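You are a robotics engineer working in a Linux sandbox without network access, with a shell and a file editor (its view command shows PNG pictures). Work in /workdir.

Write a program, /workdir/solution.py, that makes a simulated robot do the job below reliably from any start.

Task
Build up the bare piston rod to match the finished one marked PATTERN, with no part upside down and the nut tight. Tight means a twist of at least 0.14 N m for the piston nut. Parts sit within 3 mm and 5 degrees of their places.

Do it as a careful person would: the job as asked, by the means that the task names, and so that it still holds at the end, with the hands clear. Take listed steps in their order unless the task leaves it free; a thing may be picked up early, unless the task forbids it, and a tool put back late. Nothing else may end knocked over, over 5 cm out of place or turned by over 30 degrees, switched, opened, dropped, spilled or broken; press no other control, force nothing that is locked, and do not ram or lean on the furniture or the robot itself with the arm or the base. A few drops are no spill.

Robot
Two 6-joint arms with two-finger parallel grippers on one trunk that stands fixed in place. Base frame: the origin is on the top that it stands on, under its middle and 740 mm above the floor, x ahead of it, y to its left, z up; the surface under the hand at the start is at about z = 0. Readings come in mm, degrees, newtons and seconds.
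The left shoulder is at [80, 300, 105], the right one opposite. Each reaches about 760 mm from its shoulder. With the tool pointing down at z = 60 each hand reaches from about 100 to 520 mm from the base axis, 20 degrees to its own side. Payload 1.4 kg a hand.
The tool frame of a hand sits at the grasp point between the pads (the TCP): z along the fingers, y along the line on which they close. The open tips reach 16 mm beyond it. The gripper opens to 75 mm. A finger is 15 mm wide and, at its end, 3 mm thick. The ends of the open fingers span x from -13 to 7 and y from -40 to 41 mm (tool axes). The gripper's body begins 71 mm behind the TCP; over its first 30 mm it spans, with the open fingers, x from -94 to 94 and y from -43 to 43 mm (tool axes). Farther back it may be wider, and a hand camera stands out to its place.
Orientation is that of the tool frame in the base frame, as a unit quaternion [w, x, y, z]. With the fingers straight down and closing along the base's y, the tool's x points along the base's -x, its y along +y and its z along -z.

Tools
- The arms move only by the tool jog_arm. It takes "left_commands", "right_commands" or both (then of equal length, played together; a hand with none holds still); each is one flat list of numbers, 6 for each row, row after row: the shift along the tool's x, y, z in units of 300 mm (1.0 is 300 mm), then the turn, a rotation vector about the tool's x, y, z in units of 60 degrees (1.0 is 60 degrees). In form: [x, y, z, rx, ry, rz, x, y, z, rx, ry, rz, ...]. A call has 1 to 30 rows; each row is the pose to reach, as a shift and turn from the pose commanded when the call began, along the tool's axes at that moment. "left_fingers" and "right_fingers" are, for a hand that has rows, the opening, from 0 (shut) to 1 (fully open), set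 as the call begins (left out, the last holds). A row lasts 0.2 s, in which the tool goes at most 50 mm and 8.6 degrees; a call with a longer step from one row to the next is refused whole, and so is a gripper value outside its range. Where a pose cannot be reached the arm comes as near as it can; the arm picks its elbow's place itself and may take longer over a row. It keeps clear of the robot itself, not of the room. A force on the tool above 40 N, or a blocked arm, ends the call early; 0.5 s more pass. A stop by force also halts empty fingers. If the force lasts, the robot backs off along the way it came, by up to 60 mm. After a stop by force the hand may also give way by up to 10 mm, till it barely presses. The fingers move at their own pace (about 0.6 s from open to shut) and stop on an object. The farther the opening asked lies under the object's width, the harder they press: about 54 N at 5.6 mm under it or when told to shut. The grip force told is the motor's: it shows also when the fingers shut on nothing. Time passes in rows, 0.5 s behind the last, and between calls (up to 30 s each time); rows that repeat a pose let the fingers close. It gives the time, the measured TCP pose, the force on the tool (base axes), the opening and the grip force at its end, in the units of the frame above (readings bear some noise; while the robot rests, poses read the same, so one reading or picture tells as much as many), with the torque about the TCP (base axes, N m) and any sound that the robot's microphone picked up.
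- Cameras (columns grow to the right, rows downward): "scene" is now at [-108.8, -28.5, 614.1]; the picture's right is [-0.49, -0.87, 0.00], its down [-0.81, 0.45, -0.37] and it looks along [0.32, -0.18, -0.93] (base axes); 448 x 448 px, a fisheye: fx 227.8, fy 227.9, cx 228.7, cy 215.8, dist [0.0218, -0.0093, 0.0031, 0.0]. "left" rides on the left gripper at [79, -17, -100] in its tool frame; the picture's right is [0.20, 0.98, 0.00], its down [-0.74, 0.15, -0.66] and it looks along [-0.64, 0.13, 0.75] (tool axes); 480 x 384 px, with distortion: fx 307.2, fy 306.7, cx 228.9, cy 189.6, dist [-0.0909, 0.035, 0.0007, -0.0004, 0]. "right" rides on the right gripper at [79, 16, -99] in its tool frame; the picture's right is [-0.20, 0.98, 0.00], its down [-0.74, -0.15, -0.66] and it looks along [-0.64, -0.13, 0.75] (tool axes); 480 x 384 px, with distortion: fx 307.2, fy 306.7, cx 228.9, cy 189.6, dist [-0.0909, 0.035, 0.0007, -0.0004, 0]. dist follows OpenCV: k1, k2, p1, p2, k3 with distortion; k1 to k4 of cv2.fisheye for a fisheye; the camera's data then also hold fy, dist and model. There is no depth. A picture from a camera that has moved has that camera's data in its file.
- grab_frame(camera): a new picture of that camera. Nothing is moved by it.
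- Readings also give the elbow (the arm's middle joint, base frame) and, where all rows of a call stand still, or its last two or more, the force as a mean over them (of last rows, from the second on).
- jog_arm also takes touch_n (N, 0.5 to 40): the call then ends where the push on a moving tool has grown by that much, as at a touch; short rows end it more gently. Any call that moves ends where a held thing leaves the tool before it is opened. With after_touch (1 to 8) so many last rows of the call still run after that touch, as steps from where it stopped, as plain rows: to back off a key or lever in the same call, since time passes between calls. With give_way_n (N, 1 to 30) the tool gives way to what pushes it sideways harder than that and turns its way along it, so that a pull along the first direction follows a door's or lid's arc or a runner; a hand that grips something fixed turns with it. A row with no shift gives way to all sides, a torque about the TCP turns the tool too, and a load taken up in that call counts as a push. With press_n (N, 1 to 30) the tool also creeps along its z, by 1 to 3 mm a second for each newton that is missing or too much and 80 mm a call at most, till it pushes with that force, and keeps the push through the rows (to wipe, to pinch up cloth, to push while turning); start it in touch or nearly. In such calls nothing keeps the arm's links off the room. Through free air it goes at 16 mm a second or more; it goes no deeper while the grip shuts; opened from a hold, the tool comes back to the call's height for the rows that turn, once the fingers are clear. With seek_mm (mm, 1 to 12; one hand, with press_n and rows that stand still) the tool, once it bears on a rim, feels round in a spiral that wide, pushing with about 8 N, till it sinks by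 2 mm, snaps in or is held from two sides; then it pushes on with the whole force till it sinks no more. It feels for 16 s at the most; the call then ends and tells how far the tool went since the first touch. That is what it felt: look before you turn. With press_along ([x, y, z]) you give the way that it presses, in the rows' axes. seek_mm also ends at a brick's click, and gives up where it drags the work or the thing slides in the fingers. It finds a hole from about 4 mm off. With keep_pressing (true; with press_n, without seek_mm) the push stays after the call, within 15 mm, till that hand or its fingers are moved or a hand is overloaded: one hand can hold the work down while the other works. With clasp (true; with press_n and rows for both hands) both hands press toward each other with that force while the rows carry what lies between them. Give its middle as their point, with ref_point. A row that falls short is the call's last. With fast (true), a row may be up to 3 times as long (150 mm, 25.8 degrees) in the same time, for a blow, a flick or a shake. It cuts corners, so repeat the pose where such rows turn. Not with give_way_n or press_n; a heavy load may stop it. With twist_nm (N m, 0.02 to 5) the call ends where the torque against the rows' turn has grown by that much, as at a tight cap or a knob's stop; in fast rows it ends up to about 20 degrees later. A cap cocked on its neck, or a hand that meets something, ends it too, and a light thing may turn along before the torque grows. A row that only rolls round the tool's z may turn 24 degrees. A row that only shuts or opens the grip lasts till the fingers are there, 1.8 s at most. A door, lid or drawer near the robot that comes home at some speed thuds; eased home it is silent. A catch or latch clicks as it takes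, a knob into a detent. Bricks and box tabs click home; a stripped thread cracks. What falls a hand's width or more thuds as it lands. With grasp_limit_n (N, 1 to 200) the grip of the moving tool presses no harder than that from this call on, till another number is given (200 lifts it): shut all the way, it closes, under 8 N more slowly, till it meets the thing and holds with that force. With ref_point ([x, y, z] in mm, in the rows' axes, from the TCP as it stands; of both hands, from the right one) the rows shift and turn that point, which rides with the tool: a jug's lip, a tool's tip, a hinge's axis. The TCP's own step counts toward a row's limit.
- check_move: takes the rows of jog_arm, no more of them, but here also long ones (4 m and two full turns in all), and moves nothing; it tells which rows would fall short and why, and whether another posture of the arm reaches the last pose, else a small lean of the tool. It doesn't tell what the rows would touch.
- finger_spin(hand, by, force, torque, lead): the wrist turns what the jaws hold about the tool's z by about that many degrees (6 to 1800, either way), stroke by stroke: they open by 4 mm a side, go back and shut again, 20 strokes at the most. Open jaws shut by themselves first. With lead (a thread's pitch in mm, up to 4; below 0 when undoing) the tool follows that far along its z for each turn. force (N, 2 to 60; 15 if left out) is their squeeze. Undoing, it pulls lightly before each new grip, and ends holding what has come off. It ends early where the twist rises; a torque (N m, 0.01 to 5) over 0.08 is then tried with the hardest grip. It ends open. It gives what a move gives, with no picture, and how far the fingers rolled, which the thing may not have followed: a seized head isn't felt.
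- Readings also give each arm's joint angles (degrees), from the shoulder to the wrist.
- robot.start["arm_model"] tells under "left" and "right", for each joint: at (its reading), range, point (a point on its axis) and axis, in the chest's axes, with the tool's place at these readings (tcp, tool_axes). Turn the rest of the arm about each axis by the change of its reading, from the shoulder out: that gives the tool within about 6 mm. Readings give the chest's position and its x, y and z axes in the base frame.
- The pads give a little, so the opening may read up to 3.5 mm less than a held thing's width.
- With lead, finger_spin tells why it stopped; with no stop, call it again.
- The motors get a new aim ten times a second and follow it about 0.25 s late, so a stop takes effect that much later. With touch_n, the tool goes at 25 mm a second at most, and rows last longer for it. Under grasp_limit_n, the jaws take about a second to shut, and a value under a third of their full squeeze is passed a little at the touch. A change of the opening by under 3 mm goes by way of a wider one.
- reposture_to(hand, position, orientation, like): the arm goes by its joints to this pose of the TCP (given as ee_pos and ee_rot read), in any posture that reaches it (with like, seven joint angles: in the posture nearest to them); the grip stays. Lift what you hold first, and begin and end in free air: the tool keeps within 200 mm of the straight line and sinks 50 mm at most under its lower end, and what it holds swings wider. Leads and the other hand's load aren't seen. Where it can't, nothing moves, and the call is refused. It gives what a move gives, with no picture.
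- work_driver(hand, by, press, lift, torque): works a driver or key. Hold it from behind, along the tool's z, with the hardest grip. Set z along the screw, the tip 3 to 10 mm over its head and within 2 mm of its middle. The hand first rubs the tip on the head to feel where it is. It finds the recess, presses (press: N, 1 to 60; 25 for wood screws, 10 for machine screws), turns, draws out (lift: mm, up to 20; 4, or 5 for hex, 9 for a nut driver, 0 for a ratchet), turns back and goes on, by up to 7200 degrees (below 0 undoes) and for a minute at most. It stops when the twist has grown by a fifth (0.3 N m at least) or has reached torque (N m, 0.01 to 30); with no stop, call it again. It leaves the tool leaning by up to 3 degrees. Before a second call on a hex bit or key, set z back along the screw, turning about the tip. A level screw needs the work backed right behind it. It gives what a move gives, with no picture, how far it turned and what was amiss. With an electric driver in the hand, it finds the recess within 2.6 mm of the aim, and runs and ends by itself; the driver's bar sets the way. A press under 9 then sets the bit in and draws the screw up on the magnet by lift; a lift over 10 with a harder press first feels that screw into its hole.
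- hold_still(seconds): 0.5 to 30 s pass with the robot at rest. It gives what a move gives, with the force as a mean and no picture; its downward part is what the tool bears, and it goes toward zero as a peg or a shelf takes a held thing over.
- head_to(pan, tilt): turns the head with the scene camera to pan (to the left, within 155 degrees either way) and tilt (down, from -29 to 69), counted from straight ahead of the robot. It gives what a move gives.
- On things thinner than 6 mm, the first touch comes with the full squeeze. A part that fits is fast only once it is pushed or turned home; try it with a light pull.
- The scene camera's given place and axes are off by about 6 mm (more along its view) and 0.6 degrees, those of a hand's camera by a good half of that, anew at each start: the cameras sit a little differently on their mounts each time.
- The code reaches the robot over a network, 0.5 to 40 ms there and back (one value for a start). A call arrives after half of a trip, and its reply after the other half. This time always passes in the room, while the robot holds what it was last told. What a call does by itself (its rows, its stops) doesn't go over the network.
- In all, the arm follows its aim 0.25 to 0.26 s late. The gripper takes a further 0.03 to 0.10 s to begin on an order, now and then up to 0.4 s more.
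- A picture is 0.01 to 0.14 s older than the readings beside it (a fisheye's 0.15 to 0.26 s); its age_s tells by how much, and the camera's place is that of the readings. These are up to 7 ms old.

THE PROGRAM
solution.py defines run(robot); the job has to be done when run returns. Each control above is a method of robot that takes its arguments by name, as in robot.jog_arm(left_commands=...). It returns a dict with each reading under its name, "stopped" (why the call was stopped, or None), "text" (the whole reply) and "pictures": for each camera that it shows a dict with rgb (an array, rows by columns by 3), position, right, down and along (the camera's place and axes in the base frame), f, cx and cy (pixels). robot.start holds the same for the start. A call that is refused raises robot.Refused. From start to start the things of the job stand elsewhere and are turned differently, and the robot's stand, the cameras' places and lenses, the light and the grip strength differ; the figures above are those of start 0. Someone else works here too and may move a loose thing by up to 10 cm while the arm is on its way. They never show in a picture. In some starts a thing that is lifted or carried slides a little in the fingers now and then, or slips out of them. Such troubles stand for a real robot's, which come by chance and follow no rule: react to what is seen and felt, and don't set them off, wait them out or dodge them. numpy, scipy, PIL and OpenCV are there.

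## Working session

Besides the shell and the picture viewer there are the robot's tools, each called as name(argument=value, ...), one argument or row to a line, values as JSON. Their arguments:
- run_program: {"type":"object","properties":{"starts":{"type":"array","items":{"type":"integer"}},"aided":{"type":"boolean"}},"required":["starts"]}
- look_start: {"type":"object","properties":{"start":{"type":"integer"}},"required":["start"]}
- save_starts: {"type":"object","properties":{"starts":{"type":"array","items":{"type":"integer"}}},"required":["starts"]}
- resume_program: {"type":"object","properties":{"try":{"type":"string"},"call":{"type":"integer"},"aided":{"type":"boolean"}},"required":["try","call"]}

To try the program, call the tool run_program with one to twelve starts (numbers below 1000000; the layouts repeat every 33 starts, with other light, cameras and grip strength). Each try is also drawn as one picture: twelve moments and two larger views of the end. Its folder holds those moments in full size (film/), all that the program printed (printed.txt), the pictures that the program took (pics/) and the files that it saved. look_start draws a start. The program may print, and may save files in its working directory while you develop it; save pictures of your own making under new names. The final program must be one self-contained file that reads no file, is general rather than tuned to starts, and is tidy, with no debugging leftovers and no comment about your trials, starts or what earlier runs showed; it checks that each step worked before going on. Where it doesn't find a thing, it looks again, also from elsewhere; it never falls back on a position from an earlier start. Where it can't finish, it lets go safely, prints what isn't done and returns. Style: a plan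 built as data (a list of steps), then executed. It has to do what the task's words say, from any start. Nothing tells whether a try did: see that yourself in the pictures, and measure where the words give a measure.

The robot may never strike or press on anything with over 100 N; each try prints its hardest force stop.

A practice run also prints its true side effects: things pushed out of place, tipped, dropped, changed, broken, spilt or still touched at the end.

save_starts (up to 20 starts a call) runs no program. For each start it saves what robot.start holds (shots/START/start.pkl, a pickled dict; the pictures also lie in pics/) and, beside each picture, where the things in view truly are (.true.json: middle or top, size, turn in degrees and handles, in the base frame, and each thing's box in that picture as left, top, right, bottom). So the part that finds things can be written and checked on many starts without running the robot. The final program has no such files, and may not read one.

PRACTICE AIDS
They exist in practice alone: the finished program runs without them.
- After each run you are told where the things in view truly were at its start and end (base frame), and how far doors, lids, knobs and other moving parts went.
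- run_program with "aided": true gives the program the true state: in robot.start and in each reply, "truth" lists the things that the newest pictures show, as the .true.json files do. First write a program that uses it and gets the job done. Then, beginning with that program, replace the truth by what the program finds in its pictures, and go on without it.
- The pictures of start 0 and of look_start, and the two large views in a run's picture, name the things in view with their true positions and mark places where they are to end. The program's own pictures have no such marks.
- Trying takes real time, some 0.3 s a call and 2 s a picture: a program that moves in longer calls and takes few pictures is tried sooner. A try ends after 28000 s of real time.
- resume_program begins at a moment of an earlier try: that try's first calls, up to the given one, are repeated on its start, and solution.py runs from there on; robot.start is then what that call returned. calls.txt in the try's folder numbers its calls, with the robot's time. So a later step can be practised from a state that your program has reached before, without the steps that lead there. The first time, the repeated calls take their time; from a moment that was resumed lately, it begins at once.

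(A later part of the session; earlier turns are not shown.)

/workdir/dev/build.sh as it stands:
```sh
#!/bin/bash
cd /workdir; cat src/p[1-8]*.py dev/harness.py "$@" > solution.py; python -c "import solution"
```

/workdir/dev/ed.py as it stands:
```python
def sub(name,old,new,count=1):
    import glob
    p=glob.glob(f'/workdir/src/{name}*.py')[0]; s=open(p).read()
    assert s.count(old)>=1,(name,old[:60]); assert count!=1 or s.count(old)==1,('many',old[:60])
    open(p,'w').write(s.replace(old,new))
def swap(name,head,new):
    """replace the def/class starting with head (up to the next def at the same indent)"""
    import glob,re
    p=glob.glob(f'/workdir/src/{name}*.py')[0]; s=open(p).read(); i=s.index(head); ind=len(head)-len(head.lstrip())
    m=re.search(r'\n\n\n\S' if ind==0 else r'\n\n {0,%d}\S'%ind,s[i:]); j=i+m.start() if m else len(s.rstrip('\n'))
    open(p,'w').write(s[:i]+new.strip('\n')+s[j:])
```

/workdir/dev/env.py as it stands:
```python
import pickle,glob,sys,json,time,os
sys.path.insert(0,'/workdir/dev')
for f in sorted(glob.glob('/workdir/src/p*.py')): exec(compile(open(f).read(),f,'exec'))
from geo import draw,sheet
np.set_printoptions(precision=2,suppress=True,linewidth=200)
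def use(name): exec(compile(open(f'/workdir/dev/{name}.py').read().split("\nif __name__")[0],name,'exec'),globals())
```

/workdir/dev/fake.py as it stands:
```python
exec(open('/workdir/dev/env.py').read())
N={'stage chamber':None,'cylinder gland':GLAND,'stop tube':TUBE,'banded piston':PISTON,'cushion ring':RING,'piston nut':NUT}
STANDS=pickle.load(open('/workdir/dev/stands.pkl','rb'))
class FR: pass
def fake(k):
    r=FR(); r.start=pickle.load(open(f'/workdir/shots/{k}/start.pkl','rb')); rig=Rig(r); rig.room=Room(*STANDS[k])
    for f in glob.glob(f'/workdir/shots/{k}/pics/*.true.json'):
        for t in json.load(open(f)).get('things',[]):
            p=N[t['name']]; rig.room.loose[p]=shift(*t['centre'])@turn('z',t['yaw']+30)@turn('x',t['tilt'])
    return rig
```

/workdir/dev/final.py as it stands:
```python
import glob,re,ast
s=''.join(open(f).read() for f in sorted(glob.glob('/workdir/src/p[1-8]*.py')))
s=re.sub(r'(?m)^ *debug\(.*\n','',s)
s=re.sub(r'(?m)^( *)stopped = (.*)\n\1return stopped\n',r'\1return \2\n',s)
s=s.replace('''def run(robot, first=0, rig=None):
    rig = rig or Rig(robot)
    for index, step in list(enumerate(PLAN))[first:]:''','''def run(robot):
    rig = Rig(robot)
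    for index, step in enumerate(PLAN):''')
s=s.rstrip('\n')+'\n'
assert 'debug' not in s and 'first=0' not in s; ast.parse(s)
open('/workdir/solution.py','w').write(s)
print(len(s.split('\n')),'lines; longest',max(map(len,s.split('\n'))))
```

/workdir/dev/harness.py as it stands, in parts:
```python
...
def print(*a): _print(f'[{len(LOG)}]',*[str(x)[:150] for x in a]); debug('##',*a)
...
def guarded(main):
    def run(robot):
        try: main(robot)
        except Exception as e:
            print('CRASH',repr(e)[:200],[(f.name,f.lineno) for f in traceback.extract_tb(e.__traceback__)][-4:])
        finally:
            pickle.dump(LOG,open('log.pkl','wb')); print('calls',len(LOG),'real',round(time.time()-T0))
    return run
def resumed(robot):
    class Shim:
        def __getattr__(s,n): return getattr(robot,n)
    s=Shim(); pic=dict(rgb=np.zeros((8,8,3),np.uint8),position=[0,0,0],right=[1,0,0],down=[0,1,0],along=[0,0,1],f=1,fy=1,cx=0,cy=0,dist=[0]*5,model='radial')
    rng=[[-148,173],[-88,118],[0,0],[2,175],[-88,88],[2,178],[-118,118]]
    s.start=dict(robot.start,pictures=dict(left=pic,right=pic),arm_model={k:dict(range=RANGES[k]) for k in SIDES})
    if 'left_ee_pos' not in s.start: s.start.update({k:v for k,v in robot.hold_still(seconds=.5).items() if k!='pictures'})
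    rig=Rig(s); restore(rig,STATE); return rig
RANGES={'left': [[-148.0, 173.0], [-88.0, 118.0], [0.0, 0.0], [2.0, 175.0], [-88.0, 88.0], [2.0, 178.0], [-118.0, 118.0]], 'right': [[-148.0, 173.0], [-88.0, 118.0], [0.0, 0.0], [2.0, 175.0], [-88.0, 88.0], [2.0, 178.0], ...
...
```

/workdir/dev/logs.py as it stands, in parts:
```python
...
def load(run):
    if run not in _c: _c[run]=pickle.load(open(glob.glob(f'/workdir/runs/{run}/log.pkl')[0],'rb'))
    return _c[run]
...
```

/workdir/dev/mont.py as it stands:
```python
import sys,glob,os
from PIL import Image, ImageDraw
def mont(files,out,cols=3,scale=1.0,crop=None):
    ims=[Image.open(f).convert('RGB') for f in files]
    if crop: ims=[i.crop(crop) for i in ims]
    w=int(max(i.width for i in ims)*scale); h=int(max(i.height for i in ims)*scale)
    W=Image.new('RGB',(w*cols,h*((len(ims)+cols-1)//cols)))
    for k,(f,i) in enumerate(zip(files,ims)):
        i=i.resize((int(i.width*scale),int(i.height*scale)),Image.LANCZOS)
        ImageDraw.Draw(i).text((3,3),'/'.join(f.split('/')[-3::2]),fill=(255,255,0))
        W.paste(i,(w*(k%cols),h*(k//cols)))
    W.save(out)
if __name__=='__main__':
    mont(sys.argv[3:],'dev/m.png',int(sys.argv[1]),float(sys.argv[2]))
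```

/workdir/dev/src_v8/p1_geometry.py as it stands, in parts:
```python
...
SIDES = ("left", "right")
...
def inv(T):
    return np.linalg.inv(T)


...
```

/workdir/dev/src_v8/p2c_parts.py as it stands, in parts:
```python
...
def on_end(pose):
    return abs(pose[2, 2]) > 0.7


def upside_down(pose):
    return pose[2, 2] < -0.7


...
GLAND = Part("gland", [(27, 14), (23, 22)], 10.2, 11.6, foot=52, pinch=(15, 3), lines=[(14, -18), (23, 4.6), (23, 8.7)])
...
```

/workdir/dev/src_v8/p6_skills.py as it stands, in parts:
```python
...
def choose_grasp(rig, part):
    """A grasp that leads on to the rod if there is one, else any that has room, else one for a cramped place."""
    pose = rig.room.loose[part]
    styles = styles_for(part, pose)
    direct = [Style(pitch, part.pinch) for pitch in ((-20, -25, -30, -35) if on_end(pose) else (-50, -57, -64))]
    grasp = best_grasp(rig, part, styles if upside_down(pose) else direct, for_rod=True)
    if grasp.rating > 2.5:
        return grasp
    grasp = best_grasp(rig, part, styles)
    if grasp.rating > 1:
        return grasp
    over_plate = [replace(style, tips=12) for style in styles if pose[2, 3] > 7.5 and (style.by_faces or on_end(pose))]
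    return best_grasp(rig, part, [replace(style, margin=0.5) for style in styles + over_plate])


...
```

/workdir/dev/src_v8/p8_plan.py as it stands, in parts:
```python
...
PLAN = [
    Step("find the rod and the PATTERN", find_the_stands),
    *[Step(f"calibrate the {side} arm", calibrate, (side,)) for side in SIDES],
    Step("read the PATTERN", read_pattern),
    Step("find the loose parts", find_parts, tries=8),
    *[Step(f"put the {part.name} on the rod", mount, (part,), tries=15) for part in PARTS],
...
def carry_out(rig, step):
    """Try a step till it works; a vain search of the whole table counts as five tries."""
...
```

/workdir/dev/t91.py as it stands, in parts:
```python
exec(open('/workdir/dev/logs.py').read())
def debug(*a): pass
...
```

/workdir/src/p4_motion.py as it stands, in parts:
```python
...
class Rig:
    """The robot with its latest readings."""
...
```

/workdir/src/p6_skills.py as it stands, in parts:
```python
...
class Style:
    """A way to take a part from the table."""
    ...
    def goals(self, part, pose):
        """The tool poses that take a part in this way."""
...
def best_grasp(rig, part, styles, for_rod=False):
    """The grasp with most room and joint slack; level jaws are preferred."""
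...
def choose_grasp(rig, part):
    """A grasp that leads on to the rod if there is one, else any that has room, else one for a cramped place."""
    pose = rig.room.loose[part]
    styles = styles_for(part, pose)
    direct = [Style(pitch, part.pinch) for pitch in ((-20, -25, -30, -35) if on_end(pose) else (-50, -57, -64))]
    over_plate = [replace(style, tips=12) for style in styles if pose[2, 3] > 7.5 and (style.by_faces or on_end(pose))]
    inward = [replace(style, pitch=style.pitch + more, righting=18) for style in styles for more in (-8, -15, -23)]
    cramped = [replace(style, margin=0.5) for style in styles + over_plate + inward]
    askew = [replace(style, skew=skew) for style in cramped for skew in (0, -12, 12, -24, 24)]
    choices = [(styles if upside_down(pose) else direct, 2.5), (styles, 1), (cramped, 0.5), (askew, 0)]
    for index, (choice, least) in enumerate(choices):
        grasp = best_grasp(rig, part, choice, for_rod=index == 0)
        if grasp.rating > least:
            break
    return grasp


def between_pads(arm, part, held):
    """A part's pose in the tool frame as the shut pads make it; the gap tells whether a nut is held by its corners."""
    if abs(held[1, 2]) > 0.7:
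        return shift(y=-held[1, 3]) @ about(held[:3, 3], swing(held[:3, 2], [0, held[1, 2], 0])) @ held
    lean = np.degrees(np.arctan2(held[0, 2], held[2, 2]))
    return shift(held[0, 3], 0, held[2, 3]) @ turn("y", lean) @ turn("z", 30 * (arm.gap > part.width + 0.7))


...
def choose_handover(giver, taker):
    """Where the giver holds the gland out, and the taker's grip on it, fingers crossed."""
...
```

```bash
cd /workdir; python - <<'E'
exec(open('/workdir/dev/ed.py').read())
sub('p6','''    choices = [(styles if upside_down(pose) else direct, 2.5), (styles, 1), (cramped, 0.5), (askew, 0)]
    for index, (choice, least) in enumerate(choices):
        grasp = best_grasp(rig, part, choice, for_rod=index == 0)
        if grasp.rating > least:
            break
    return grasp
''','''    grasp = best_grasp(rig, part, styles if upside_down(pose) else direct, for_rod=True)
    for least, fallback in ((2.5, styles), (1, cramped), (0.5, cramped if on_end(pose) and not part.flats else askew)):
        if grasp.rating > least:
            break
        grasp = best_grasp(rig, part, fallback)
    return grasp
''')
sub('p6','''    askew = [replace(style, skew=skew) for style in cramped for skew in (0, -12, 12, -24, 24)]
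''','''    askew = [replace(style, skew=skew) for style in cramped for skew in ((0,) if on_end(pose) else (0, -12, 12, -24, 24))]
''')
sub('p6','(0.5, cramped if on_end(pose) and not part.flats else askew)','(0.5, askew)')
E
cat > dev/t94.py <<'E'
exec(open('/workdir/dev/fake.py').read())
def debug(*a): print('    ',*a)
np.set_printoptions(precision=1,suppress=True)
for k in (12,24,0):
  rig=fake(k); rig.room.loose.pop(GLAND,None)
  for pitch in (-38,-30,-23):
    for side in SIDES:
        a=rig.arms[side]; a.part=GLAND; T=GLAND.on_end[1]; g=Style(pitch,(11,4)).goals(GLAND,T)[3]; a.held=between_pads(a,GLAND,inv(g)@T)
        try: choose_handover(a,a.other)
        except Trouble as t: print(k,pitch,side,t)
        a.part=None
E
python dev/t94.py
cat > dev/again.py <<'E'
def run(robot):
    class Shim:
        def __getattr__(s,n): return getattr(robot,n)
    s=Shim(); st=robot.hold_still(seconds=1)
    s.start=dict(st,pictures={k:robot.grab_frame(camera=k)['pictures'][k] for k in SIDES},arm_model={k:dict(range=RANGES[k]) for k in SIDES})
    rig=Rig(s)
    for step in PLAN[:6]: print(step.name,carry_out(rig,step))
    carry_out(rig,PLAN[-1])
run=guarded(run)
E
dev/build.sh dev/again.py; tail -3 runs/037_start144/calls.txt runs/037_start156/calls.txt; sed -n 66,80p runs/037_start156/calls.txt
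```

```text
     handover 46.872967344865074 [251.8 -72.9 196.9]
     handover 50.59938145177669 [200.7  20.6 141. ]
     handover 47.249427405120784 [ 351.5 -170.7  122.8]
     handover 45.36022325216679 [254.6   0.4 182.7]
     handover 47.34377214518855 [226.6  37.6 189.8]
     handover 49.925649935442394 [130.1  26.7 151.1]
     handover 47.00850305514329 [ 361.5 -151.   124.1]
     handover 50.136130287342226 [419.3 -18.1 148. ]
     handover 46.92965323182258 [422.1 -25.7 144.9]
     handover 41.41092863950371 [187.4  20.3 261.9]
     handover 46.898653899994805 [ 395.8 -140.7  123.7]
     handover 49.55921776993132 [164.   18.3 156.6]
     handover 51.72924223469371 [ 361.5 -151.   124.1]
     handover 46.167324445260256 [306.4  47.1 207.5]
     handover 51.16262731488023 [317.1 -72.  132.6]
     handover 50.779361010157594 [ 404.2 -204.   119.1]
     handover 44.585162484208745 [ 293.7 -154.4  231.2]
     handover 44.803638513906954 [ 368.4 -132.1  227.9]
66 150.3 s hold_still
67 151.2 s jog_arm
68 156.2 s jog_arm
69 156.2 s grab_frame
70 160.6 s jog_arm
71 160.6 s grab_frame
72 167.2 s jog_arm
73 167.2 s grab_frame
74 175.8 s jog_arm
75 176.9 s jog_arm
76 180.4 s jog_arm
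77 180.4 s grab_frame
78 189.0 s jog_arm
79 192.5 s jog_arm
80 192.5 s grab_frametail: option used in invalid context -- 3
```

resume_program(
  try="037_start144",
  call=73,
  aided=true,
)

```text
start 144: the program ran to its end; ended at 462 s after 149 calls; force stops 0; side effects: none; picture: runs/038_start144/film.png
truly, at the start (base frame, mm): cylinder gland middle [297.0, 157.0, 18.0], turned -59.0 degrees; stop tube middle [259.0, -207.0, 15.0], turned -66.0 degrees; banded piston middle [514.0, 194.0, 13.0], turned 51.0 degrees; cushion ring middle [367.0, -46.0, 6.0], turned -21.0 degrees
truly, at the end (base frame, mm): cylinder gland middle [380.0, 75.0, 70.0], turned -38.0 degrees; stop tube middle [259.0, -207.0, 15.0], turned -66.0 degrees; banded piston middle [514.0, 194.0, 13.0], turned 51.0 degrees; cushion ring middle [367.0, -46.0, 6.0], turned -21.0 degrees; piston nut middle [448.0, -92.0, 9.0], turned -10.0 degrees
[1] find the rod and the PATTERN True
[15] calibrate the left arm True
[32] calibrate the right arm True
[35] read the PATTERN True
[70] find the loose parts True
[141] put the gland on the rod: the gland had stuck on the rod
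[145] put the gland on the rod True
[146] calls 146 real 582
```

resume_program(
  try="037_start156",
  call=69,
  aided=true,
)

```text
start 156: the program ran to its end; ended at 644 s after 207 calls; force stops 0; side effects: none; picture: runs/039_start156/film.png
truly, at the start (base frame, mm): cylinder gland middle [190.0, 172.0, 18.0], turned -63.0 degrees; stop tube middle [178.0, -86.0, 15.0], turned 106.0 degrees; banded piston middle [374.0, -29.0, 13.0], turned -18.0 degrees; cushion ring middle [227.0, 84.0, 6.0], turned -21.0 degrees; piston nut middle [77.0, 63.0, 9.0], turned -159.0 degrees
truly, at the end (base frame, mm): cylinder gland middle [280.0, 25.0, 70.0], turned -119.0 degrees; stop tube middle [178.0, -86.0, 15.0], turned 106.0 degrees; banded piston middle [374.0, -29.0, 13.0], turned -18.0 degrees; cushion ring middle [227.0, 84.0, 6.0], turned -21.0 degrees; piston nut middle [77.0, 63.0, 9.0], turned -159.0 degrees
[1] find the rod and the PATTERN True
[20] calibrate the left arm True
[39] calibrate the right arm True
[42] read the PATTERN True
[89] find the loose parts True
[99] put the gland on the rod: the left hand fell short by 5 mm
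[108] put the gland on the rod: the left hand fell short by 28 mm
[117] put the gland on the rod: the left hand fell short by 24 mm
[118] put the gland on the rod: no hand gets at the gland
[141] put the gland on the rod: the left hand fell short by 11 mm
[203] put the gland on the rod True
[204] calls 204 real 891
```

```bash
cd /workdir; for r in 038_start144 039_start156; do echo == $r; grep -v "pressed\|eased\|compare\|push" runs/$r/debug.txt | cut -c1-250 | sed -n 5,60p; done
```

```text
== 038_start144
[35] ## read the PATTERN True
[53] tumbled gland []
[55] tumbled gland []
[57] tumbled gland []
[60] tumbled gland []
[62] tumbled gland []
[64] tumbled gland []
[66] tumbled gland []
[68] tumbled gland []
[70] ## find the loose parts True
[70] pick gland left 0.38 Style(pitch=-38, pinch=(15, 3), by_faces=False, tips=1.5, margin=0.5, righting=18, skew=0) roll -0.0 [143.4 316.6  19. ] [0. 0. 1.]
[75]    seen again 0.77 [ 0.9  0.2 -2. ] [0.3, 0.4, 0.0]
[78]    seen again 0.8 [ 0.5 -0.7  0.7] [-2.0, 0.0, 1.4]
[81] in hand gland 77.82 77.82 [0.7 0.4 0.8] 0.1 45.6 [('gland', 151.0, 319.0, 67.0, 17)]
[84] in hand gland 81.68 81.68 [-0.1  0.  -0. ] 0.0 45.6 [('gland', 330.0, 60.0, 224.0, 0)]
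[84] rod 0.79 [ 1.1  0.  -0.6 -0.6  0.  -0.1]
[88] in hand gland 81.13 81.13 [ 0.  0. -0.] 0.0 45.6 [('gland', 380.0, 73.0, 216.0, 1)]
[88] again 0.66 [ 0.9  1.8 -0.   0.1 -0.   0.1] [-0.1 -2.1 -0.1  0.4]
[104]    press 70.65 [-3.   0.9  1.9 -0.7] [-0.5, -0.2, -2.8] [('gland', 381.0, 75.0, 143.0, 4)]
[105] in hand gland 57.12 43.71 [-1.6  0.1 -3.6] 8.9 45.6 [('gland', 381.0, 75.0, 143.0, 4)]
[108]    press 72.04 [ 1.6  1.1 -6.  -0.9] [-0.5, 0.1, -2.3] [('gland', 381.0, 75.0, 143.0, 4)]
[109] in hand gland 68.03 68.03 [-0.4  0.  -1. ] 0.1 45.4 [('gland', 381.0, 75.0, 143.0, 4)]
[112]    press 72.46 [ 1.   0.7 -4.4 -0.7] [0.2, 0.3, -1.6] [('gland', 381.0, 75.0, 143.0, 4)]
[113] in hand gland 64.21 64.21 [-0.3  0.  -0.5] 0.1 45.4 [('gland', 381.0, 75.0, 143.0, 4)]
[114]    let go 72.34 [-0.6, 1.5, -0.3] [('gland', 381.0, 75.0, 143.0, 4)]
[118] side view 0.75 0.69 [ 0.7  1.5  0.7  0.   0.7 -0.1]
[118] on rod gland 0.09 [-0.   0.3 -1.1]
[120] side view 0.73 0.73 [ 0.9  0.5 -1.1 -0.2  0.2 -0.4]
[120] on rod gland 0.09 [-0.5  0.  -1.3]
[122] side view 0.68 0.7 [ 0.9  0.6 -1.7 -0.3  0.   0.3]
[122] on rod gland 0.06 [-0.7  0.1 -0. ]
[122] along rod gland 0.58 [ 0.6  0.3 73.4]
[125] rod 0.47 [ 1.7  0.7 -2.7 -0.5  0.2 -0.2]
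[133]    press 68.91 [-5.9 -1.2  3.5 -0.2] [-3.6, -2.6, 3.7] [('gland', 381.0, 75.0, 143.0, 4)]
[134] in hand gland 58.33 39.94 [ 0.4  0.6 -6.3] 8.9 45.1 [('gland', 381.0, 75.0, 143.0, 4)]
[137]    press 60.44 [-0.5  0.2 -2.2 -0.5] [1.3, -0.3, 0.4] [('gland', 380.0, 75.0, 129.0, 1)]
[138] in hand gland 71.6 71.6 [-0.9  0.  -1.1] 0.1 45.1 [('gland', 380.0, 75.0, 129.0, 1)]
[140]    let go 1.1 [0.0, 0.0, 0.4] [('gland', 380.0, 75.0, 70.0, 0)]
[141] ## put the gland on the rod: the gland had stuck on the rod
[141]    trouble Trouble [('gland', 380.0, 75.0, 70.0, 0), ('stop ', 259.0, -207.0, 15.0, 0), ('pisto', 514.0, 194.0, 13.0, 0), ('cushi', 367.0, -46.0, 6.0, 0), ('nut', 448.0, -92.0, 9.0, 0)] 
[145] side view 0.62 0.68 [0.1 1.2 0.6 0.3 0.7 0.1]
[145] on rod gland 0.71 [-0.   0.5 -0.7]
[145] ## put the gland on the rod True
[146] ## calls 146 real 582
== 039_start156
[42] ## read the PATTERN True
[60] tumbled gland []
[63] tumbled gland []
[66] tumbled gland []
[68] tumbled gland []
[70] tumbled gland []
[73] tumbled gland []
[76] tumbled gland []
[78] tumbled gland []
[80] tumbled gland []
[84] tumbled gland []
[86] tumbled gland []
[89] tumbled gland [(0.8, 93, [162.0, 299.0, 21.0]), (0.8, 92, [162.0, 299.0, 21.0])]
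[89] ## find the loose parts True
[89] pick gland left 4.17 Style(pitch=-30, pinch=(0, 2), by_faces=True, tips=1.5, margin=0.5, righting=18, skew=0.0) roll 0.0 [162.4 298.7  21. ] [ 0.1 -1.  -0.2]
[94]    seen again 0.72 [-0.1 -0.2 -0.8] [-1.1, 0.3, -0.6]
[99] ## put the gland on the rod: the left hand fell short by 5 mm
[99]    trouble Trouble [('gland', 150.0, 301.0, 26.0, 100), ('stop ', 178.0, -86.0, 15.0, 0), ('pisto', 374.0, -29.0, 13.0, 0), ('cushi', 227.0, 84.0, 6.0, 0), ('nut', 77.0, 63.0, 9.0, 0)] 
[100] pick gland left 6.65 Style(pitch=-15, pinch=(0, 2), by_faces=True, tips=1.5, margin=0.5, righting=18, skew=24) roll 0.0 [166.3 299.1  22.7] [ 0.1 -1.  -0.2]
[108] ## put the gland on the rod: the left hand fell short by 28 mm
[108]    trouble Trouble [('gland', 147.0, 300.0, 26.0, 100), ('stop ', 178.0, -86.0, 15.0, 0), ('pisto', 374.0, -29.0, 13.0, 0), ('cushi', 227.0, 84.0, 6.0, 0), ('nut', 77.0, 63.0, 9.0, 0)] 
[109] pick gland left 4.06 Style(pitch=-30, pinch=(0, 2), by_faces=True, tips=1.5, margin=0.5, righting=18, skew=24) roll 0.0 [164.9 299.6  22.3] [ 0.1 -1.  -0.2]
[117] ## put the gland on the rod: the left hand fell short by 24 mm
[117]    trouble Trouble [('gland', 147.0, 300.0, 26.0, 100), ('stop ', 178.0, -86.0, 15.0, 0), ('pisto', 374.0, -29.0, 13.0, 0), ('cushi', 227.0, 84.0, 6.0, 0), ('nut', 77.0, 63.0, 9.0, 0)] 
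[118] pick gland left -0.04 Style(pitch=np.int64(-128), pinch=(-11, 3), by_faces=False, tips=1.5, margin=0.5, righting=18, skew=-12) roll -0.27 [162.1 299.   21.3] [ 0.1 -1.  -0.2]
[118] ## put the gland on the rod: no hand gets at the gland
[118]    trouble Trouble [('gland', 147.0, 300.0, 26.0, 100), ('stop ', 178.0, -86.0, 15.0, 0), ('pisto', 374.0, -29.0, 13.0, 0), ('cushi', 227.0, 84.0, 6.0, 0), ('nut', 77.0, 63.0, 9.0, 0)] 
[123] tumbled gland []
[126] tumbled gland []
[129] tumbled gland []
[132] tumbled gland [(0.81, 84, [166.0, 302.0, 24.0]), (0.81, 84, [166.0, 302.0, 24.0])]
[132] pick gland left 0.47 Style(pitch=-38, pinch=(0, 2), by_faces=True, tips=1.5, margin=0.5, righting=18, skew=-24) roll 0.0 [165.7 301.7  24.3] [ 0.1 -1.  -0.2]
[141] ## put the gland on the rod: the left hand fell short by 11 mm
[141]    trouble Trouble [('gland', 147.0, 300.0, 26.0, 100), ('stop ', 178.0, -86.0, 15.0, 0), ('pisto', 374.0, -29.0, 13.0, 0), ('cushi', 227.0, 84.0, 6.0, 0), ('nut', 77.0, 63.0, 9.0, 0)] 
[142] pick gland left 3.81 Style(pitch=-30, pinch=(0, 2), by_faces=True, tips=1.5, margin=0.5, righting=18, skew=0.0) roll 0.0 [162.8 297.8  24.3] [ 0.1 -1.  -0.2]
[147]    seen again 0.69 [0.4 0.4 0.4] [-1.5, -0.5, -0.6]
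[153]    seen again 0.68 [-0.5  1.4  0.6] [8.8, -5.8, 6.2]
[156] in hand gland 71.92 71.92 [ 0.5  1.4 -2.6] 0.2 35.9 [('gland', 149.0, 299.0, 27.0, 90)]
[156] set down gland [387.1 229.3  22.1] 0
[159] in hand gland 62.94 62.94 [-0.2 -0.1 -1.2] 0.3 35.9 [('gland', 369.0, 238.0, 95.0, 91)]
[167] pick gland left 17.83 Style(pitch=-64, pinch=(15, 3), by_faces=False, tips=1.5, margin=3.0, righting=0.0, skew=0.0) roll -0.0 [387.1 229.3  22.1] [-0.8  0.6 -0. ]
[170] tumbled gland [(0.83, 128, [390.0, 253.0, 26.0]), (0.83, 128, [390.0, 253.0, 26.0])]
[173]    seen again 0.79 [ 0.  -0.  -0.4] [0.8, 0.7, -0.3]
[177]    seen again 0.75 [ 0.2 -1.3  0.3] [1.1, 0.0, -0.5]
[180] in hand gland 85.96 85.96 [-0.4 -0.1  0.5] 0.0 45.3 [('gland', 321.0, 283.0, 89.0, 98)]
[182] in hand gland 86.91 86.91 [-1.2  0.3  1.3] 0.5 45.3 [('gland', 257.0, 77.0, 216.0, 4)]
[182] rod 0.8 [-1.5 -2.1 -0.5  0.1  0.3 -0.1]
[186] in hand gland 94.49 94.49 [-0.2  0.1  0.2] 0.2 45.3 [('gland', 279.0, 24.0, 217.0, 1)]
[186] again 0.78 [ 0.9  1.9 -0.4 -0.6 -0.3  0. ] [-1.4 -1.5  0.3 -0.8]
[199]    let go 7.91 [2.6, 0.4, -0.4] [('gland', 280.0, 25.0, 70.0, 0)]
[203] side view 0.49 0.68 [ 0.5 -1.3 -2.9  0.7  0.1 -0.6]
[203] on rod gland 0.72 [-0.9  1.3  0.1]
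[203] ## put the gland on the rod True
[204] ## calls 204 real 891
```

```bash
cd /workdir; python - <<'E'
exec(open('/workdir/dev/logs.py').read())
L=load('039_start156')
for i in list(range(94,99))+list(range(103,108))+list(range(112,117))+list(range(136,141))+list(range(147,153)):
    r=L[i]['r']
    if r and L[i]['control']=='jog_arm':
        t=r['text']; j=t.find('short')
        print(i,r['left_ee_pos'],r['left_force'],r['stopped'],'|',t[:170].replace('\n',' '))
E
python dev/final.py; python dev/lint.py; cp solution.py dev/final_v5.py; cp -r src dev/src_v9; diff dev/final_v4.py dev/final_v5.py
```

```text
94 [144.5, 292.5, 43.2] [1.7, -1.9, 3.6] None | clock: 433.1 left_ee_pos: [144.5, 292.5, 43.2] left_ee_rot: [-0.318, -0.112, 0.941, -0.016] left_force: [1.7, -1.9, 3.6] left_torque: [0.18, 0.25, -0.01] left_finger_gap:
95 [154.2, 295.7, 31.2] [2.7, -2.3, 2.9] None | clock: 434.1 left_ee_pos: [154.2, 295.7, 31.2] left_ee_rot: [-0.291, -0.106, 0.951, -0.016] left_force: [2.7, -2.3, 2.9] left_torque: [0.21, 0.6, 0.1] left_finger_gap: 72
96 [154.6, 296.0, 31.9] [7.2, -2.5, 2.5] None | clock: 434.8 left_ee_pos: [154.6, 296.0, 31.9] left_ee_rot: [-0.287, -0.102, 0.952, -0.012] left_force: [7.2, -2.5, 2.5] left_torque: [0.31, 0.84, 0.18] left_finger_gap: 
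97 [154.3, 296.7, 31.9] [3.2, -6.4, -1.7] None | clock: 435.5 left_ee_pos: [154.3, 296.7, 31.9] left_ee_rot: [-0.29, -0.105, 0.951, -0.012] left_force: [3.2, -6.4, -1.7] left_torque: [0.73, 0.37, 0.21] left_finger_gap: 
98 [154.2, 296.4, 32.2] [10.6, -4.0, 0.5] None | clock: 436.2 left_ee_pos: [154.2, 296.4, 32.2] left_ee_rot: [-0.289, -0.103, 0.952, -0.011] left_force: [10.6, -4.0, 0.5] left_torque: [0.43, 1.54, 0.24] left_finger_gap:
103 [143.2, 305.4, 100.4] [0.0, 0.6, 1.2] None | clock: 447.2 left_ee_pos: [143.2, 305.4, 100.4] left_ee_rot: [-0.029, -0.269, 0.963, 0.007] left_force: [0.0, 0.6, 1.2] left_torque: [0.01, -0.02, 0.01] left_finger_gap: 
104 [143.2, 305.4, 100.4] [-0.2, -0.4, 0.5] None | clock: 447.9 left_ee_pos: [143.2, 305.4, 100.4] left_ee_rot: [-0.029, -0.269, 0.963, 0.007] left_force: [-0.2, -0.4, 0.5] left_torque: [-0.02, 0.0, 0.03] left_finger_gap:
105 [143.2, 305.4, 100.4] [-0.2, 0.3, 0.6] None | clock: 448.6 left_ee_pos: [143.2, 305.4, 100.4] left_ee_rot: [-0.029, -0.269, 0.963, 0.007] left_force: [-0.2, 0.3, 0.6] left_torque: [-0.02, -0.05, 0.0] left_finger_gap:
106 [143.2, 305.4, 100.4] [0.0, -0.5, 1.6] None | clock: 449.4 left_ee_pos: [143.2, 305.4, 100.4] left_ee_rot: [-0.029, -0.269, 0.963, 0.007] left_force: [0.0, -0.5, 1.6] left_torque: [-0.02, -0.02, 0.02] left_finger_gap
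107 [143.2, 305.4, 100.4] [1.4, 0.7, 0.4] None | clock: 450.1 left_ee_pos: [143.2, 305.4, 100.4] left_ee_rot: [-0.029, -0.269, 0.963, 0.007] left_force: [1.4, 0.7, 0.4] left_torque: [-0.04, 0.0, -0.04] left_finger_gap: 
112 [154.9, 295.9, 100.3] [-0.2, -0.1, -0.4] None | clock: 457.9 left_ee_pos: [154.9, 295.9, 100.3] left_ee_rot: [-0.128, -0.311, 0.941, -0.023] left_force: [-0.2, -0.1, -0.4] left_torque: [0.03, 0.03, 0.0] left_finger_gap
113 [154.9, 295.9, 100.2] [0.3, -0.7, -0.3] None | clock: 458.6 left_ee_pos: [154.9, 295.9, 100.2] left_ee_rot: [-0.128, -0.311, 0.941, -0.023] left_force: [0.3, -0.7, -0.3] left_torque: [0.01, -0.02, 0.02] left_finger_ga
114 [154.8, 295.9, 100.2] [-0.3, 0.7, 0.3] None | clock: 459.3 left_ee_pos: [154.8, 295.9, 100.2] left_ee_rot: [-0.128, -0.311, 0.941, -0.023] left_force: [-0.3, 0.7, 0.3] left_torque: [-0.05, 0.02, -0.02] left_finger_ga
115 [154.8, 295.9, 100.2] [0.0, -0.1, 0.2] None | clock: 460.0 left_ee_pos: [154.8, 295.9, 100.2] left_ee_rot: [-0.128, -0.311, 0.941, -0.023] left_force: [0.0, -0.1, 0.2] left_torque: [0.01, 0.0, -0.01] left_finger_gap:
116 [154.8, 295.8, 100.2] [-0.3, 1.0, 0.8] None | clock: 460.8 left_ee_pos: [154.8, 295.8, 100.2] left_ee_rot: [-0.128, -0.311, 0.941, -0.023] left_force: [-0.3, 1.0, 0.8] left_torque: [0.02, -0.01, 0.03] left_finger_gap
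136 [147.6, 304.1, 97.7] [1.2, -0.8, 0.3] None | clock: 536.5 left_ee_pos: [147.6, 304.1, 97.7] left_ee_rot: [-0.227, 0.103, 0.968, 0.031] left_force: [1.2, -0.8, 0.3] left_torque: [0.0, 0.02, -0.02] left_finger_gap: 72
137 [147.4, 304.0, 97.6] [0.4, 0.4, -0.4] None | clock: 537.2 left_ee_pos: [147.4, 304.0, 97.6] left_ee_rot: [-0.227, 0.103, 0.968, 0.031] left_force: [0.4, 0.4, -0.4] left_torque: [0.0, 0.06, -0.01] left_finger_gap: 72
138 [147.2, 303.8, 97.0] [0.5, -0.4, 0.3] None | clock: 538.0 left_ee_pos: [147.2, 303.8, 97.0] left_ee_rot: [-0.227, 0.103, 0.968, 0.031] left_force: [0.5, -0.4, 0.3] left_torque: [0.0, -0.02, -0.01] left_finger_gap: 7
139 [147.2, 303.8, 97.0] [1.3, 0.6, -0.4] None | clock: 538.7 left_ee_pos: [147.2, 303.8, 97.0] left_ee_rot: [-0.227, 0.103, 0.968, 0.031] left_force: [1.3, 0.6, -0.4] left_torque: [0.02, 0.0, -0.01] left_finger_gap: 72
140 [147.2, 303.8, 97.0] [0.4, 0.6, 0.3] None | clock: 539.4 left_ee_pos: [147.2, 303.8, 97.0] left_ee_rot: [-0.227, 0.103, 0.968, 0.031] left_force: [0.4, 0.6, 0.3] left_torque: [0.0, -0.01, -0.01] left_finger_gap: 72
147 [147.4, 292.4, 38.6] [-1.0, -1.3, 0.4] None | clock: 549.4 left_ee_pos: [147.4, 292.4, 38.6] left_ee_rot: [-0.309, -0.116, 0.944, -0.021] left_force: [-1.0, -1.3, 0.4] left_torque: [0.05, 0.03, 0.03] left_finger_gap:
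148 [148.8, 293.3, 37.0] [6.8, -1.9, 2.7] None | clock: 550.1 left_ee_pos: [148.8, 293.3, 37.0] left_ee_rot: [-0.302, -0.114, 0.946, -0.018] left_force: [6.8, -1.9, 2.7] left_torque: [0.18, 0.84, 0.12] left_finger_gap: 
149 [149.0, 294.4, 36.5] [11.1, -2.7, 5.4] None | clock: 551.0 left_ee_pos: [149.0, 294.4, 36.5] left_ee_rot: [-0.298, -0.118, 0.947, -0.019] left_force: [11.1, -2.7, 5.4] left_torque: [0.29, 1.31, 0.27] left_finger_gap:
150 [149.0, 294.0, 36.0] [12.3, -2.9, 7.4] None | clock: 551.7 left_ee_pos: [149.0, 294.0, 36.0] left_ee_rot: [-0.297, -0.116, 0.948, -0.017] left_force: [12.3, -2.9, 7.4] left_torque: [0.37, 1.78, 0.27] left_finger_gap:
151 [148.5, 294.7, 35.9] [8.8, -5.8, 6.2] None | clock: 552.5 left_ee_pos: [148.5, 294.7, 35.9] left_ee_rot: [-0.3, -0.114, 0.947, -0.014] left_force: [8.8, -5.8, 6.2] left_torque: [0.89, 1.36, 0.25] left_finger_gap: 72
1921 lines; longest 130
unused def run
unused name quality 335
unused name covariance 338
unused name SPREAD 1083
unused name FLOOR 1084
unused name by_faces 1332
unused name tips 1333
unused name righting 1335
unused name action 1877
undefined set()
904,906c904,906
<         for count in (130, 260, 400):
<             along = rng.random((4 * count, 1)).clip(0.25, 0.75) * 2 - 0.5
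<             scatter = rng.normal(size=(4 * count, 6)) * rng.uniform(10, 1.3 * count, (4 * count, 1)) / MM_PER_DEGREE
---
>         for count, spread in ((130, 170), (60, 400), (30, 500), (30, 700), (260, 340)):
>             along = rng.random((520, 1)).clip(0.25, 0.75) * 2 - 0.5
>             scatter = rng.normal(size=(520, 6)) * rng.uniform(10, spread, (520, 1)) / MM_PER_DEGREE
1334a1335,1339
>     righting: float = 0.0       # by which the hand pitches on its way up, where the wrist would meet its stop
>     skew: float = 0.0           # by which the shutting jaws turn a lying part
> 
>     def raised(self, poses, heights):
>         return raised(poses, heights) @ turn("y", -self.righting * np.asarray(heights) / LIFT)
1337a1343
>         pose = about(pose[:3, 3], turn("z", self.skew)) @ pose
1364c1370
<         rating = arm.comfort(raised(goals[:, None], WAY_UP), opening_for(part), ("table", part), style.margin)
---
>         rating = arm.comfort(style.raised(goals[:, None], WAY_UP), opening_for(part), ("table", part), style.margin)
1390,1395d1395
<     grasp = best_grasp(rig, part, styles if upside_down(pose) else direct, for_rod=True)
<     if grasp.rating > 2.5:
<         return grasp
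<     grasp = best_grasp(rig, part, styles)
<     if grasp.rating > 1:
<         return grasp
1397c1397,1405
<     return best_grasp(rig, part, [replace(style, margin=0.5) for style in styles + over_plate])
---
>     inward = [replace(style, pitch=style.pitch + more, righting=18) for style in styles for more in (-8, -15, -23)]
>     cramped = [replace(style, margin=0.5) for style in styles + over_plate + inward]
>     askew = [replace(style, skew=skew) for style in cramped for skew in ((0,) if on_end(pose) else (0, -12, 12, -24, 24))]
>     grasp = best_grasp(rig, part, styles if upside_down(pose) else direct, for_rod=True)
>     for least, fallback in ((2.5, styles), (1, cramped), (0.5, askew)):
>         if grasp.rating > least:
>             break
>         grasp = best_grasp(rig, part, fallback)
>     return grasp
1445c1453
<     arm, opening, gone = grasp.arm, opening_for(part), Trouble(f"the {part.name} is not where it was")
---
>     arm, style, opening, gone = grasp.arm, grasp.style, opening_for(part), Trouble(f"the {part.name} is not where it was")
1448c1456
<         goals = grasp.style.goals(part, pose)
---
>         goals = style.goals(part, pose)
1465c1473
<     above = raised(grasp.goal, LIFT)
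---
>     above = style.raised(grasp.goal, LIFT)
1472c1480
<     if arm.comfort(raised(goal, WAY_UP[:-1])[None], opening, ("table", part), grasp.style.margin)[0] < -1.4:
---
>     if arm.comfort(style.raised(goal, WAY_UP[:-1])[None], opening, ("table", part), style.margin)[0] < -1.4:
1475c1483
<     arm.settle(raised(goal, 2 * pose[2, 3] + 10 - tip_height(goal, opening)), 2)
---
>     arm.settle(style.raised(goal, 2 * pose[2, 3] + 10 - tip_height(goal, opening)), 2)
1482c1490
<     arm.glide(raised(goal, LIFT), 6)
---
>     arm.glide(style.raised(goal, LIFT), 6)
```

run_program(
  starts=[159,160,161,162,163,164,166,167,168,169,170,171],
)

```text
start 159: the program ran to its end; ended at 1133 s after 629 calls; force stops 0; side effects: none; picture: runs/040_start159/film.png
truly, at the start (base frame, mm): cylinder gland middle [283.0, 23.0, 18.0], turned -92.0 degrees; stop tube middle [325.0, -79.0, 15.0], turned 49.0 degrees; banded piston middle [269.0, -369.0, 13.0], turned 166.0 degrees; cushion ring middle [430.0, 100.0, 6.0], turned 93.0 degrees
truly, at the end (base frame, mm): cylinder gland middle [330.0, -175.0, 70.0], turned 78.0 degrees; stop tube middle [330.0, -175.0, 103.0], turned 77.0 degrees; banded piston middle [330.0, -175.0, 155.0], turned 100.0 degrees; cushion ring middle [330.0, -175.0, 174.0], turned 81.0 degrees; piston nut middle [330.0, -175.0, 189.0], turned -110.0 degrees
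put the gland on the rod: the left arm was stopped on its way: stopped in row 10 (left hand): the held thing left the tool; the commanded pose is now the measured one
put the nut on the rod: the right arm was stopped on its way: stopped in row 8 (right hand): the held thing left the tool; the commanded pose is now the measured one
put the nut on the rod: the right arm was stopped on its way: stopped in row 24 (right hand): the held thing left the tool; the commanded pose is now the measured one
put the nut on the rod: the right arm was stopped: stopped in row 9 (right hand): the held thing left the tool; the commanded pose is now the measured one
put the nut on the rod: the nut is not where it was
put the nut on the rod: the nut is not where it was
put the nut on the rod: the nut is not where it was
put the nut on the rod: the nut is not where it was
put the nut on the rod: the nut is not where it was
put the nut on the rod: the nut is not where it was
put the nut on the rod: the nut is not where it was
put the nut on the rod: the nut is not where it was
put the nut on the rod: the fingers missed the nut
Done.

start 160: the program ran to its end; ended at 689 s after 471 calls; force stops 0; side effects: none; picture: runs/040_start160/film.png
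truly, at the start (base frame, mm): cylinder gland middle [423.0, 203.0, 18.0], turned -66.0 degrees; stop tube middle [361.0, -161.0, 15.0], turned -145.0 degrees; banded piston middle [202.0, -110.0, 13.0], turned -105.0 degrees; cushion ring middle [497.0, 227.0, 6.0], turned -94.0 degrees
truly, at the end (base frame, mm): cylinder gland middle [380.0, 75.0, 70.0], turned 152.0 degrees; stop tube middle [380.0, 75.0, 103.0], turned -120.0 degrees; banded piston middle [380.0, 75.0, 155.0], turned -61.0 degrees; cushion ring middle [380.0, 75.0, 174.0], turned -102.0 degrees; piston nut middle [380.0, 75.0, 189.0], turned -24.0 degrees
put the cushion ring on the rod: the cushion ring is not where it was
put the cushion ring on the rod: the cushion ring is not where it was
Done.

start 161: the program ran to its end; ended at 703 s after 443 calls; force stops 0; side effects: none; picture: runs/040_start161/film.png
truly, at the start (base frame, mm): cylinder gland middle [290.0, 208.0, 18.0], turned -81.0 degrees; stop tube middle [243.0, 49.0, 15.0], turned -101.0 degrees; banded piston middle [349.0, -197.0, 13.0], turned -79.0 degrees; piston nut middle [208.0, -156.0, 9.0], turned -60.0 degrees
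truly, at the end (base frame, mm): cylinder gland middle [330.0, 25.0, 70.0], turned -23.0 degrees; stop tube middle [330.0, 25.0, 103.0], turned -103.0 degrees; banded piston middle [330.0, 25.0, 155.0], turned -176.0 degrees; cushion ring middle [330.0, 25.0, 174.0], turned 159.0 degrees; piston nut middle [330.0, 25.0, 189.0], turned 176.0 degrees
Done.

start 162: the program ran to its end; ended at 729 s after 474 calls; force stops 0; side effects: none; picture: runs/040_start162/film.png
truly, at the start (base frame, mm): cylinder gland middle [96.0, 120.0, 18.0], turned -62.0 degrees; stop tube middle [405.0, -28.0, 15.0], turned 122.0 degrees; banded piston middle [217.0, -297.0, 13.0], turned -94.0 degrees; cushion ring middle [243.0, 101.0, 6.0], turned 164.0 degrees; piston nut middle [136.0, 28.0, 9.0], turned -98.0 degrees
truly, at the end (base frame, mm): cylinder gland middle [230.0, -25.0, 70.0], turned -145.0 degrees; stop tube middle [230.0, -25.0, 103.0], turned 129.0 degrees; banded piston middle [230.0, -25.0, 155.0], turned -51.0 degrees; cushion ring middle [230.0, -25.0, 174.0], turned -94.0 degrees; piston nut middle [230.0, -25.0, 189.0], turned -144.0 degrees
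put the nut on the rod: the left arm was stopped on its way: stopped in row 9 (left hand): the held thing left the tool; the commanded pose is now the measured one
put the nut on the rod: the left arm was stopped on its way: stopped in row 30 (left hand): the held thing left the tool; the commanded pose is now the measured one
Done.

start 163: the program ran to its end; ended at 682 s after 428 calls; force stops 0; side effects: none; picture: runs/040_start163/film.png
truly, at the start (base frame, mm): cylinder gland middle [169.0, 161.0, 18.0], turned -77.0 degrees; stop tube middle [150.0, 67.0, 15.0], turned 98.0 degrees; banded piston middle [313.0, 99.0, 13.0], turned 66.0 degrees; cushion ring middle [94.0, 39.0, 6.0], turned 21.0 degrees; piston nut middle [379.0, -272.0, 9.0], turned -20.0 degrees
truly, at the end (base frame, mm): cylinder gland middle [230.0, -25.0, 70.0], turned -58.0 degrees; stop tube middle [230.0, -25.0, 103.0], turned 110.0 degrees; banded piston middle [230.0, -25.0, 155.0], turned 85.0 degrees; cushion ring middle [230.0, -25.0, 174.0], turned 45.0 degrees; piston nut middle [230.0, -25.0, 189.0], turned -108.0 degrees
Done.

start 164: the program ran to its end; ended at 664 s after 452 calls; force stops 0; side effects: none; picture: runs/040_start164/film.png
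truly, at the start (base frame, mm): cylinder gland middle [198.0, 20.0, 18.0], turned -114.0 degrees; stop tube middle [127.0, -136.0, 15.0], turned -159.0 degrees; banded piston middle [346.0, -46.0, 13.0], turned 41.0 degrees; cushion ring middle [321.0, 54.0, 6.0], turned 137.0 degrees; piston nut middle [399.0, -292.0, 9.0], turned 55.0 degrees
truly, at the end (base frame, mm): cylinder gland middle [230.0, -175.0, 70.0], turned -31.0 degrees; stop tube middle [230.0, -175.0, 103.0], turned -17.0 degrees; banded piston middle [230.0, -175.0, 155.0], turned 76.0 degrees; cushion ring middle [230.0, -175.0, 174.0], turned 150.0 degrees; piston nut middle [230.0, -175.0, 189.0], turned -48.0 degrees
Done.

start 166: the program ran to its end; ended at 668 s after 430 calls; force stops 0; side effects: none; picture: runs/040_start166/film.png
truly, at the start (base frame, mm): cylinder gland middle [379.0, 230.0, 18.0], turned -77.0 degrees; stop tube middle [380.0, -68.0, 15.0], turned 16.0 degrees; banded piston middle [155.0, -223.0, 13.0], turned -26.0 degrees; cushion ring middle [300.0, 234.0, 6.0], turned -172.0 degrees; piston nut middle [390.0, -137.0, 9.0], turned -91.0 degrees
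truly, at the end (base frame, mm): cylinder gland middle [330.0, 25.0, 70.0], turned -109.0 degrees; stop tube middle [330.0, 25.0, 103.0], turned 5.0 degrees; banded piston middle [330.0, 25.0, 155.0], turned 133.0 degrees; cushion ring middle [330.0, 25.0, 174.0], turned 159.0 degrees; piston nut middle [330.0, 25.0, 189.0], turned -94.0 degrees
Done.

start 167: the program ran to its end; ended at 626 s after 353 calls; force stops 0; side effects: none; picture: runs/040_start167/film.png
truly, at the start (base frame, mm): cylinder gland middle [418.0, 134.0, 18.0], turned -62.0 degrees; stop tube middle [355.0, -196.0, 15.0], turned 129.0 degrees; banded piston middle [446.0, -176.0, 13.0], turned 139.0 degrees; cushion ring middle [302.0, 240.0, 6.0], turned -171.0 degrees; piston nut middle [416.0, -275.0, 9.0], turned -5.0 degrees
truly, at the end (base frame, mm): cylinder gland middle [380.0, -25.0, 70.0], turned 158.0 degrees; stop tube middle [380.0, -25.0, 103.0], turned 130.0 degrees; banded piston middle [380.0, -25.0, 155.0], turned 150.0 degrees; cushion ring middle [380.0, -25.0, 174.0], turned 144.0 degrees; piston nut middle [380.0, -25.0, 189.0], turned -18.0 degrees
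put the stop tube on the rod: the stop tube is not where it was
put the stop tube on the rod: the stop tube is not where it was
Done.

start 168: the program ran to its end; ended at 964 s after 549 calls; force stops 0; side effects: none; picture: runs/040_start168/film.png
truly, at the start (base frame, mm): cylinder gland middle [297.0, 217.0, 18.0], turned -96.0 degrees; stop tube middle [189.0, -33.0, 15.0], turned 75.0 degrees; banded piston middle [323.0, -228.0, 13.0], turned -153.0 degrees; cushion ring middle [419.0, 327.0, 6.0], turned 142.0 degrees; piston nut middle [236.0, -302.0, 9.0], turned 3.0 degrees
truly, at the end (base frame, mm): cylinder gland middle [330.0, 25.0, 70.0], turned 20.0 degrees; stop tube middle [330.0, 25.0, 103.0], turned 39.0 degrees; banded piston middle [330.0, 25.0, 155.0], turned -28.0 degrees; cushion ring middle [330.0, 25.0, 174.0], turned 54.0 degrees; piston nut middle [330.0, 25.0, 189.0], turned 58.0 degrees
put the gland on the rod: the right arm was stopped on its way: stopped in row 19 (right hand): the held thing left the tool; the commanded pose is now the measured one
put the gland on the rod: the left arm was stopped on its way: stopped in row 9 (left hand): the held thing left the tool; the commanded pose is now the measured one
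put the piston on the rod: the right arm was stopped on its way: stopped in row 10 (right hand): the held thing left the tool; the commanded pose is now the measured one
put the cushion ring on the rod: the left arm was stopped on its way: stopped in row 8 (left hand): the held thing left the tool; the commanded pose is now the measured one
Done.

start 169: the program ran to its end; ended at 645 s after 369 calls; force stops 0; side effects: none; picture: runs/040_start169/film.png
truly, at the start (base frame, mm): cylinder gland middle [340.0, 164.0, 18.0], turned -103.0 degrees; stop tube middle [455.0, -185.0, 15.0], turned 98.0 degrees; banded piston middle [271.0, -329.0, 13.0], turned -6.0 degrees; cushion ring middle [367.0, 93.0, 6.0], turned 1.0 degrees
truly, at the end (base frame, mm): cylinder gland middle [330.0, -25.0, 70.0], turned -99.0 degrees; stop tube middle [330.0, -25.0, 103.0], turned 116.0 degrees; banded piston middle [330.0, -25.0, 155.0], turned 34.0 degrees; piston nut middle [330.0, -25.0, 189.0], turned -76.0 degrees
put the gland on the rod: the left arm was stopped on its way: stopped in row 7 (left hand): the held thing left the tool; the commanded pose is now the measured one
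put the nut on the rod: the nut is not where it was
put the nut on the rod: the nut is not where it was
Done.

start 170: the program ran to its end; ended at 771 s after 471 calls; force stops 0; side effects: none; picture: runs/040_start170/film.png
truly, at the start (base frame, mm): cylinder gland middle [225.0, 100.0, 18.0], turned -90.0 degrees; stop tube middle [202.0, -211.0, 15.0], turned -54.0 degrees; cushion ring middle [313.0, 144.0, 6.0], turned -42.0 degrees; piston nut middle [137.0, -105.0, 9.0], turned 32.0 degrees
truly, at the end (base frame, mm): cylinder gland middle [230.0, -75.0, 70.0], turned -76.0 degrees; stop tube middle [230.0, -75.0, 103.0], turned 41.0 degrees; banded piston middle [230.0, -75.0, 155.0], turned 53.0 degrees; cushion ring middle [230.0, -75.0, 174.0], turned -30.0 degrees; piston nut middle [230.0, -75.0, 189.0], turned -106.0 degrees
put the gland on the rod: the gland has left the fingers
put the stop tube on the rod: the stop tube is not where it was
put the piston on the rod: the piston has left the fingers
Done.

start 171: the program ran to its end; ended at 641 s after 359 calls; force stops 0; side effects: none; picture: runs/040_start171/film.png
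truly, at the start (base frame, mm): 
truly, at the end (base frame, mm): cylinder gland middle [286.0, 39.0, 70.0], turned -165.0 degrees; stop tube middle [287.0, 39.0, 103.0], turned -90.0 degrees; banded piston middle [286.0, 39.0, 155.0], turned -160.0 degrees; cushion ring middle [286.0, 39.0, 174.0], turned 24.0 degrees; piston nut middle [286.0, 39.0, 189.0], turned -55.0 degrees
Done.
```

```bash
cd /workdir; ls runs/040_start169/pics | grep png | tail -4; ls runs/040_start159/pics | grep png | tr '\n' ' ' | cut -c 700-3000; f=$(ls runs/040_start169/pics/*.png | tail -2); g=$(ls runs/040_start159/pics/*.png | tail -1); h=$(ls runs/040_start171/pics/*.png | tail -1); python dev/mont.py 2 1.5 $f $g $h
```

```text
291_right.png
294_right.png
408_right.png
410_right.png
ght.png 197_right.png 200_right.png 203_right.png 221_right.png 223_right.png 226_right.png 229_right.png 232_right.png 235_right.png 239_right.png 255_right.png 257_right.png 260_right.png 262_right.png 265_right.png 271_scene.png 274_right.png 276_right.png 279_right.png 281_right.png 284_right.png 290_scene.png 293_right.png 297_right.png 300_right.png 303_right.png 311_scene.png 314_right.png 316_right.png 318_right.png 323_right.png 327_scene.png 330_right.png 332_right.png 334_right.png 337_right.png 341_right.png 345_scene.png 348_right.png 350_right.png 353_right.png 355_right.png 359_right.png 364_right.png 367_scene.png 369_right.png 371_right.png 374_right.png 376_right.png 378_right.png 380_right.png 383_right.png 385_right.png 388_scene.png 390_right.png 392_right.png 395_right.png 397_right.png 400_right.png 405_right.png 409_scene.png 412_right.png 414_right.png 416_right.png 419_scene.png 421_right.png 423_right.png 425_right.png 428_right.png 431_right.png 433_right.png 441_scene.png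 444_right.png 446_right.png 449_left.png 452_left.png 458_left.png 461_left.png 463_left.png 467_left.png 470_left.png 475_right.png 477_right.png 480_right.png 677_right.png 679_right.png 
```

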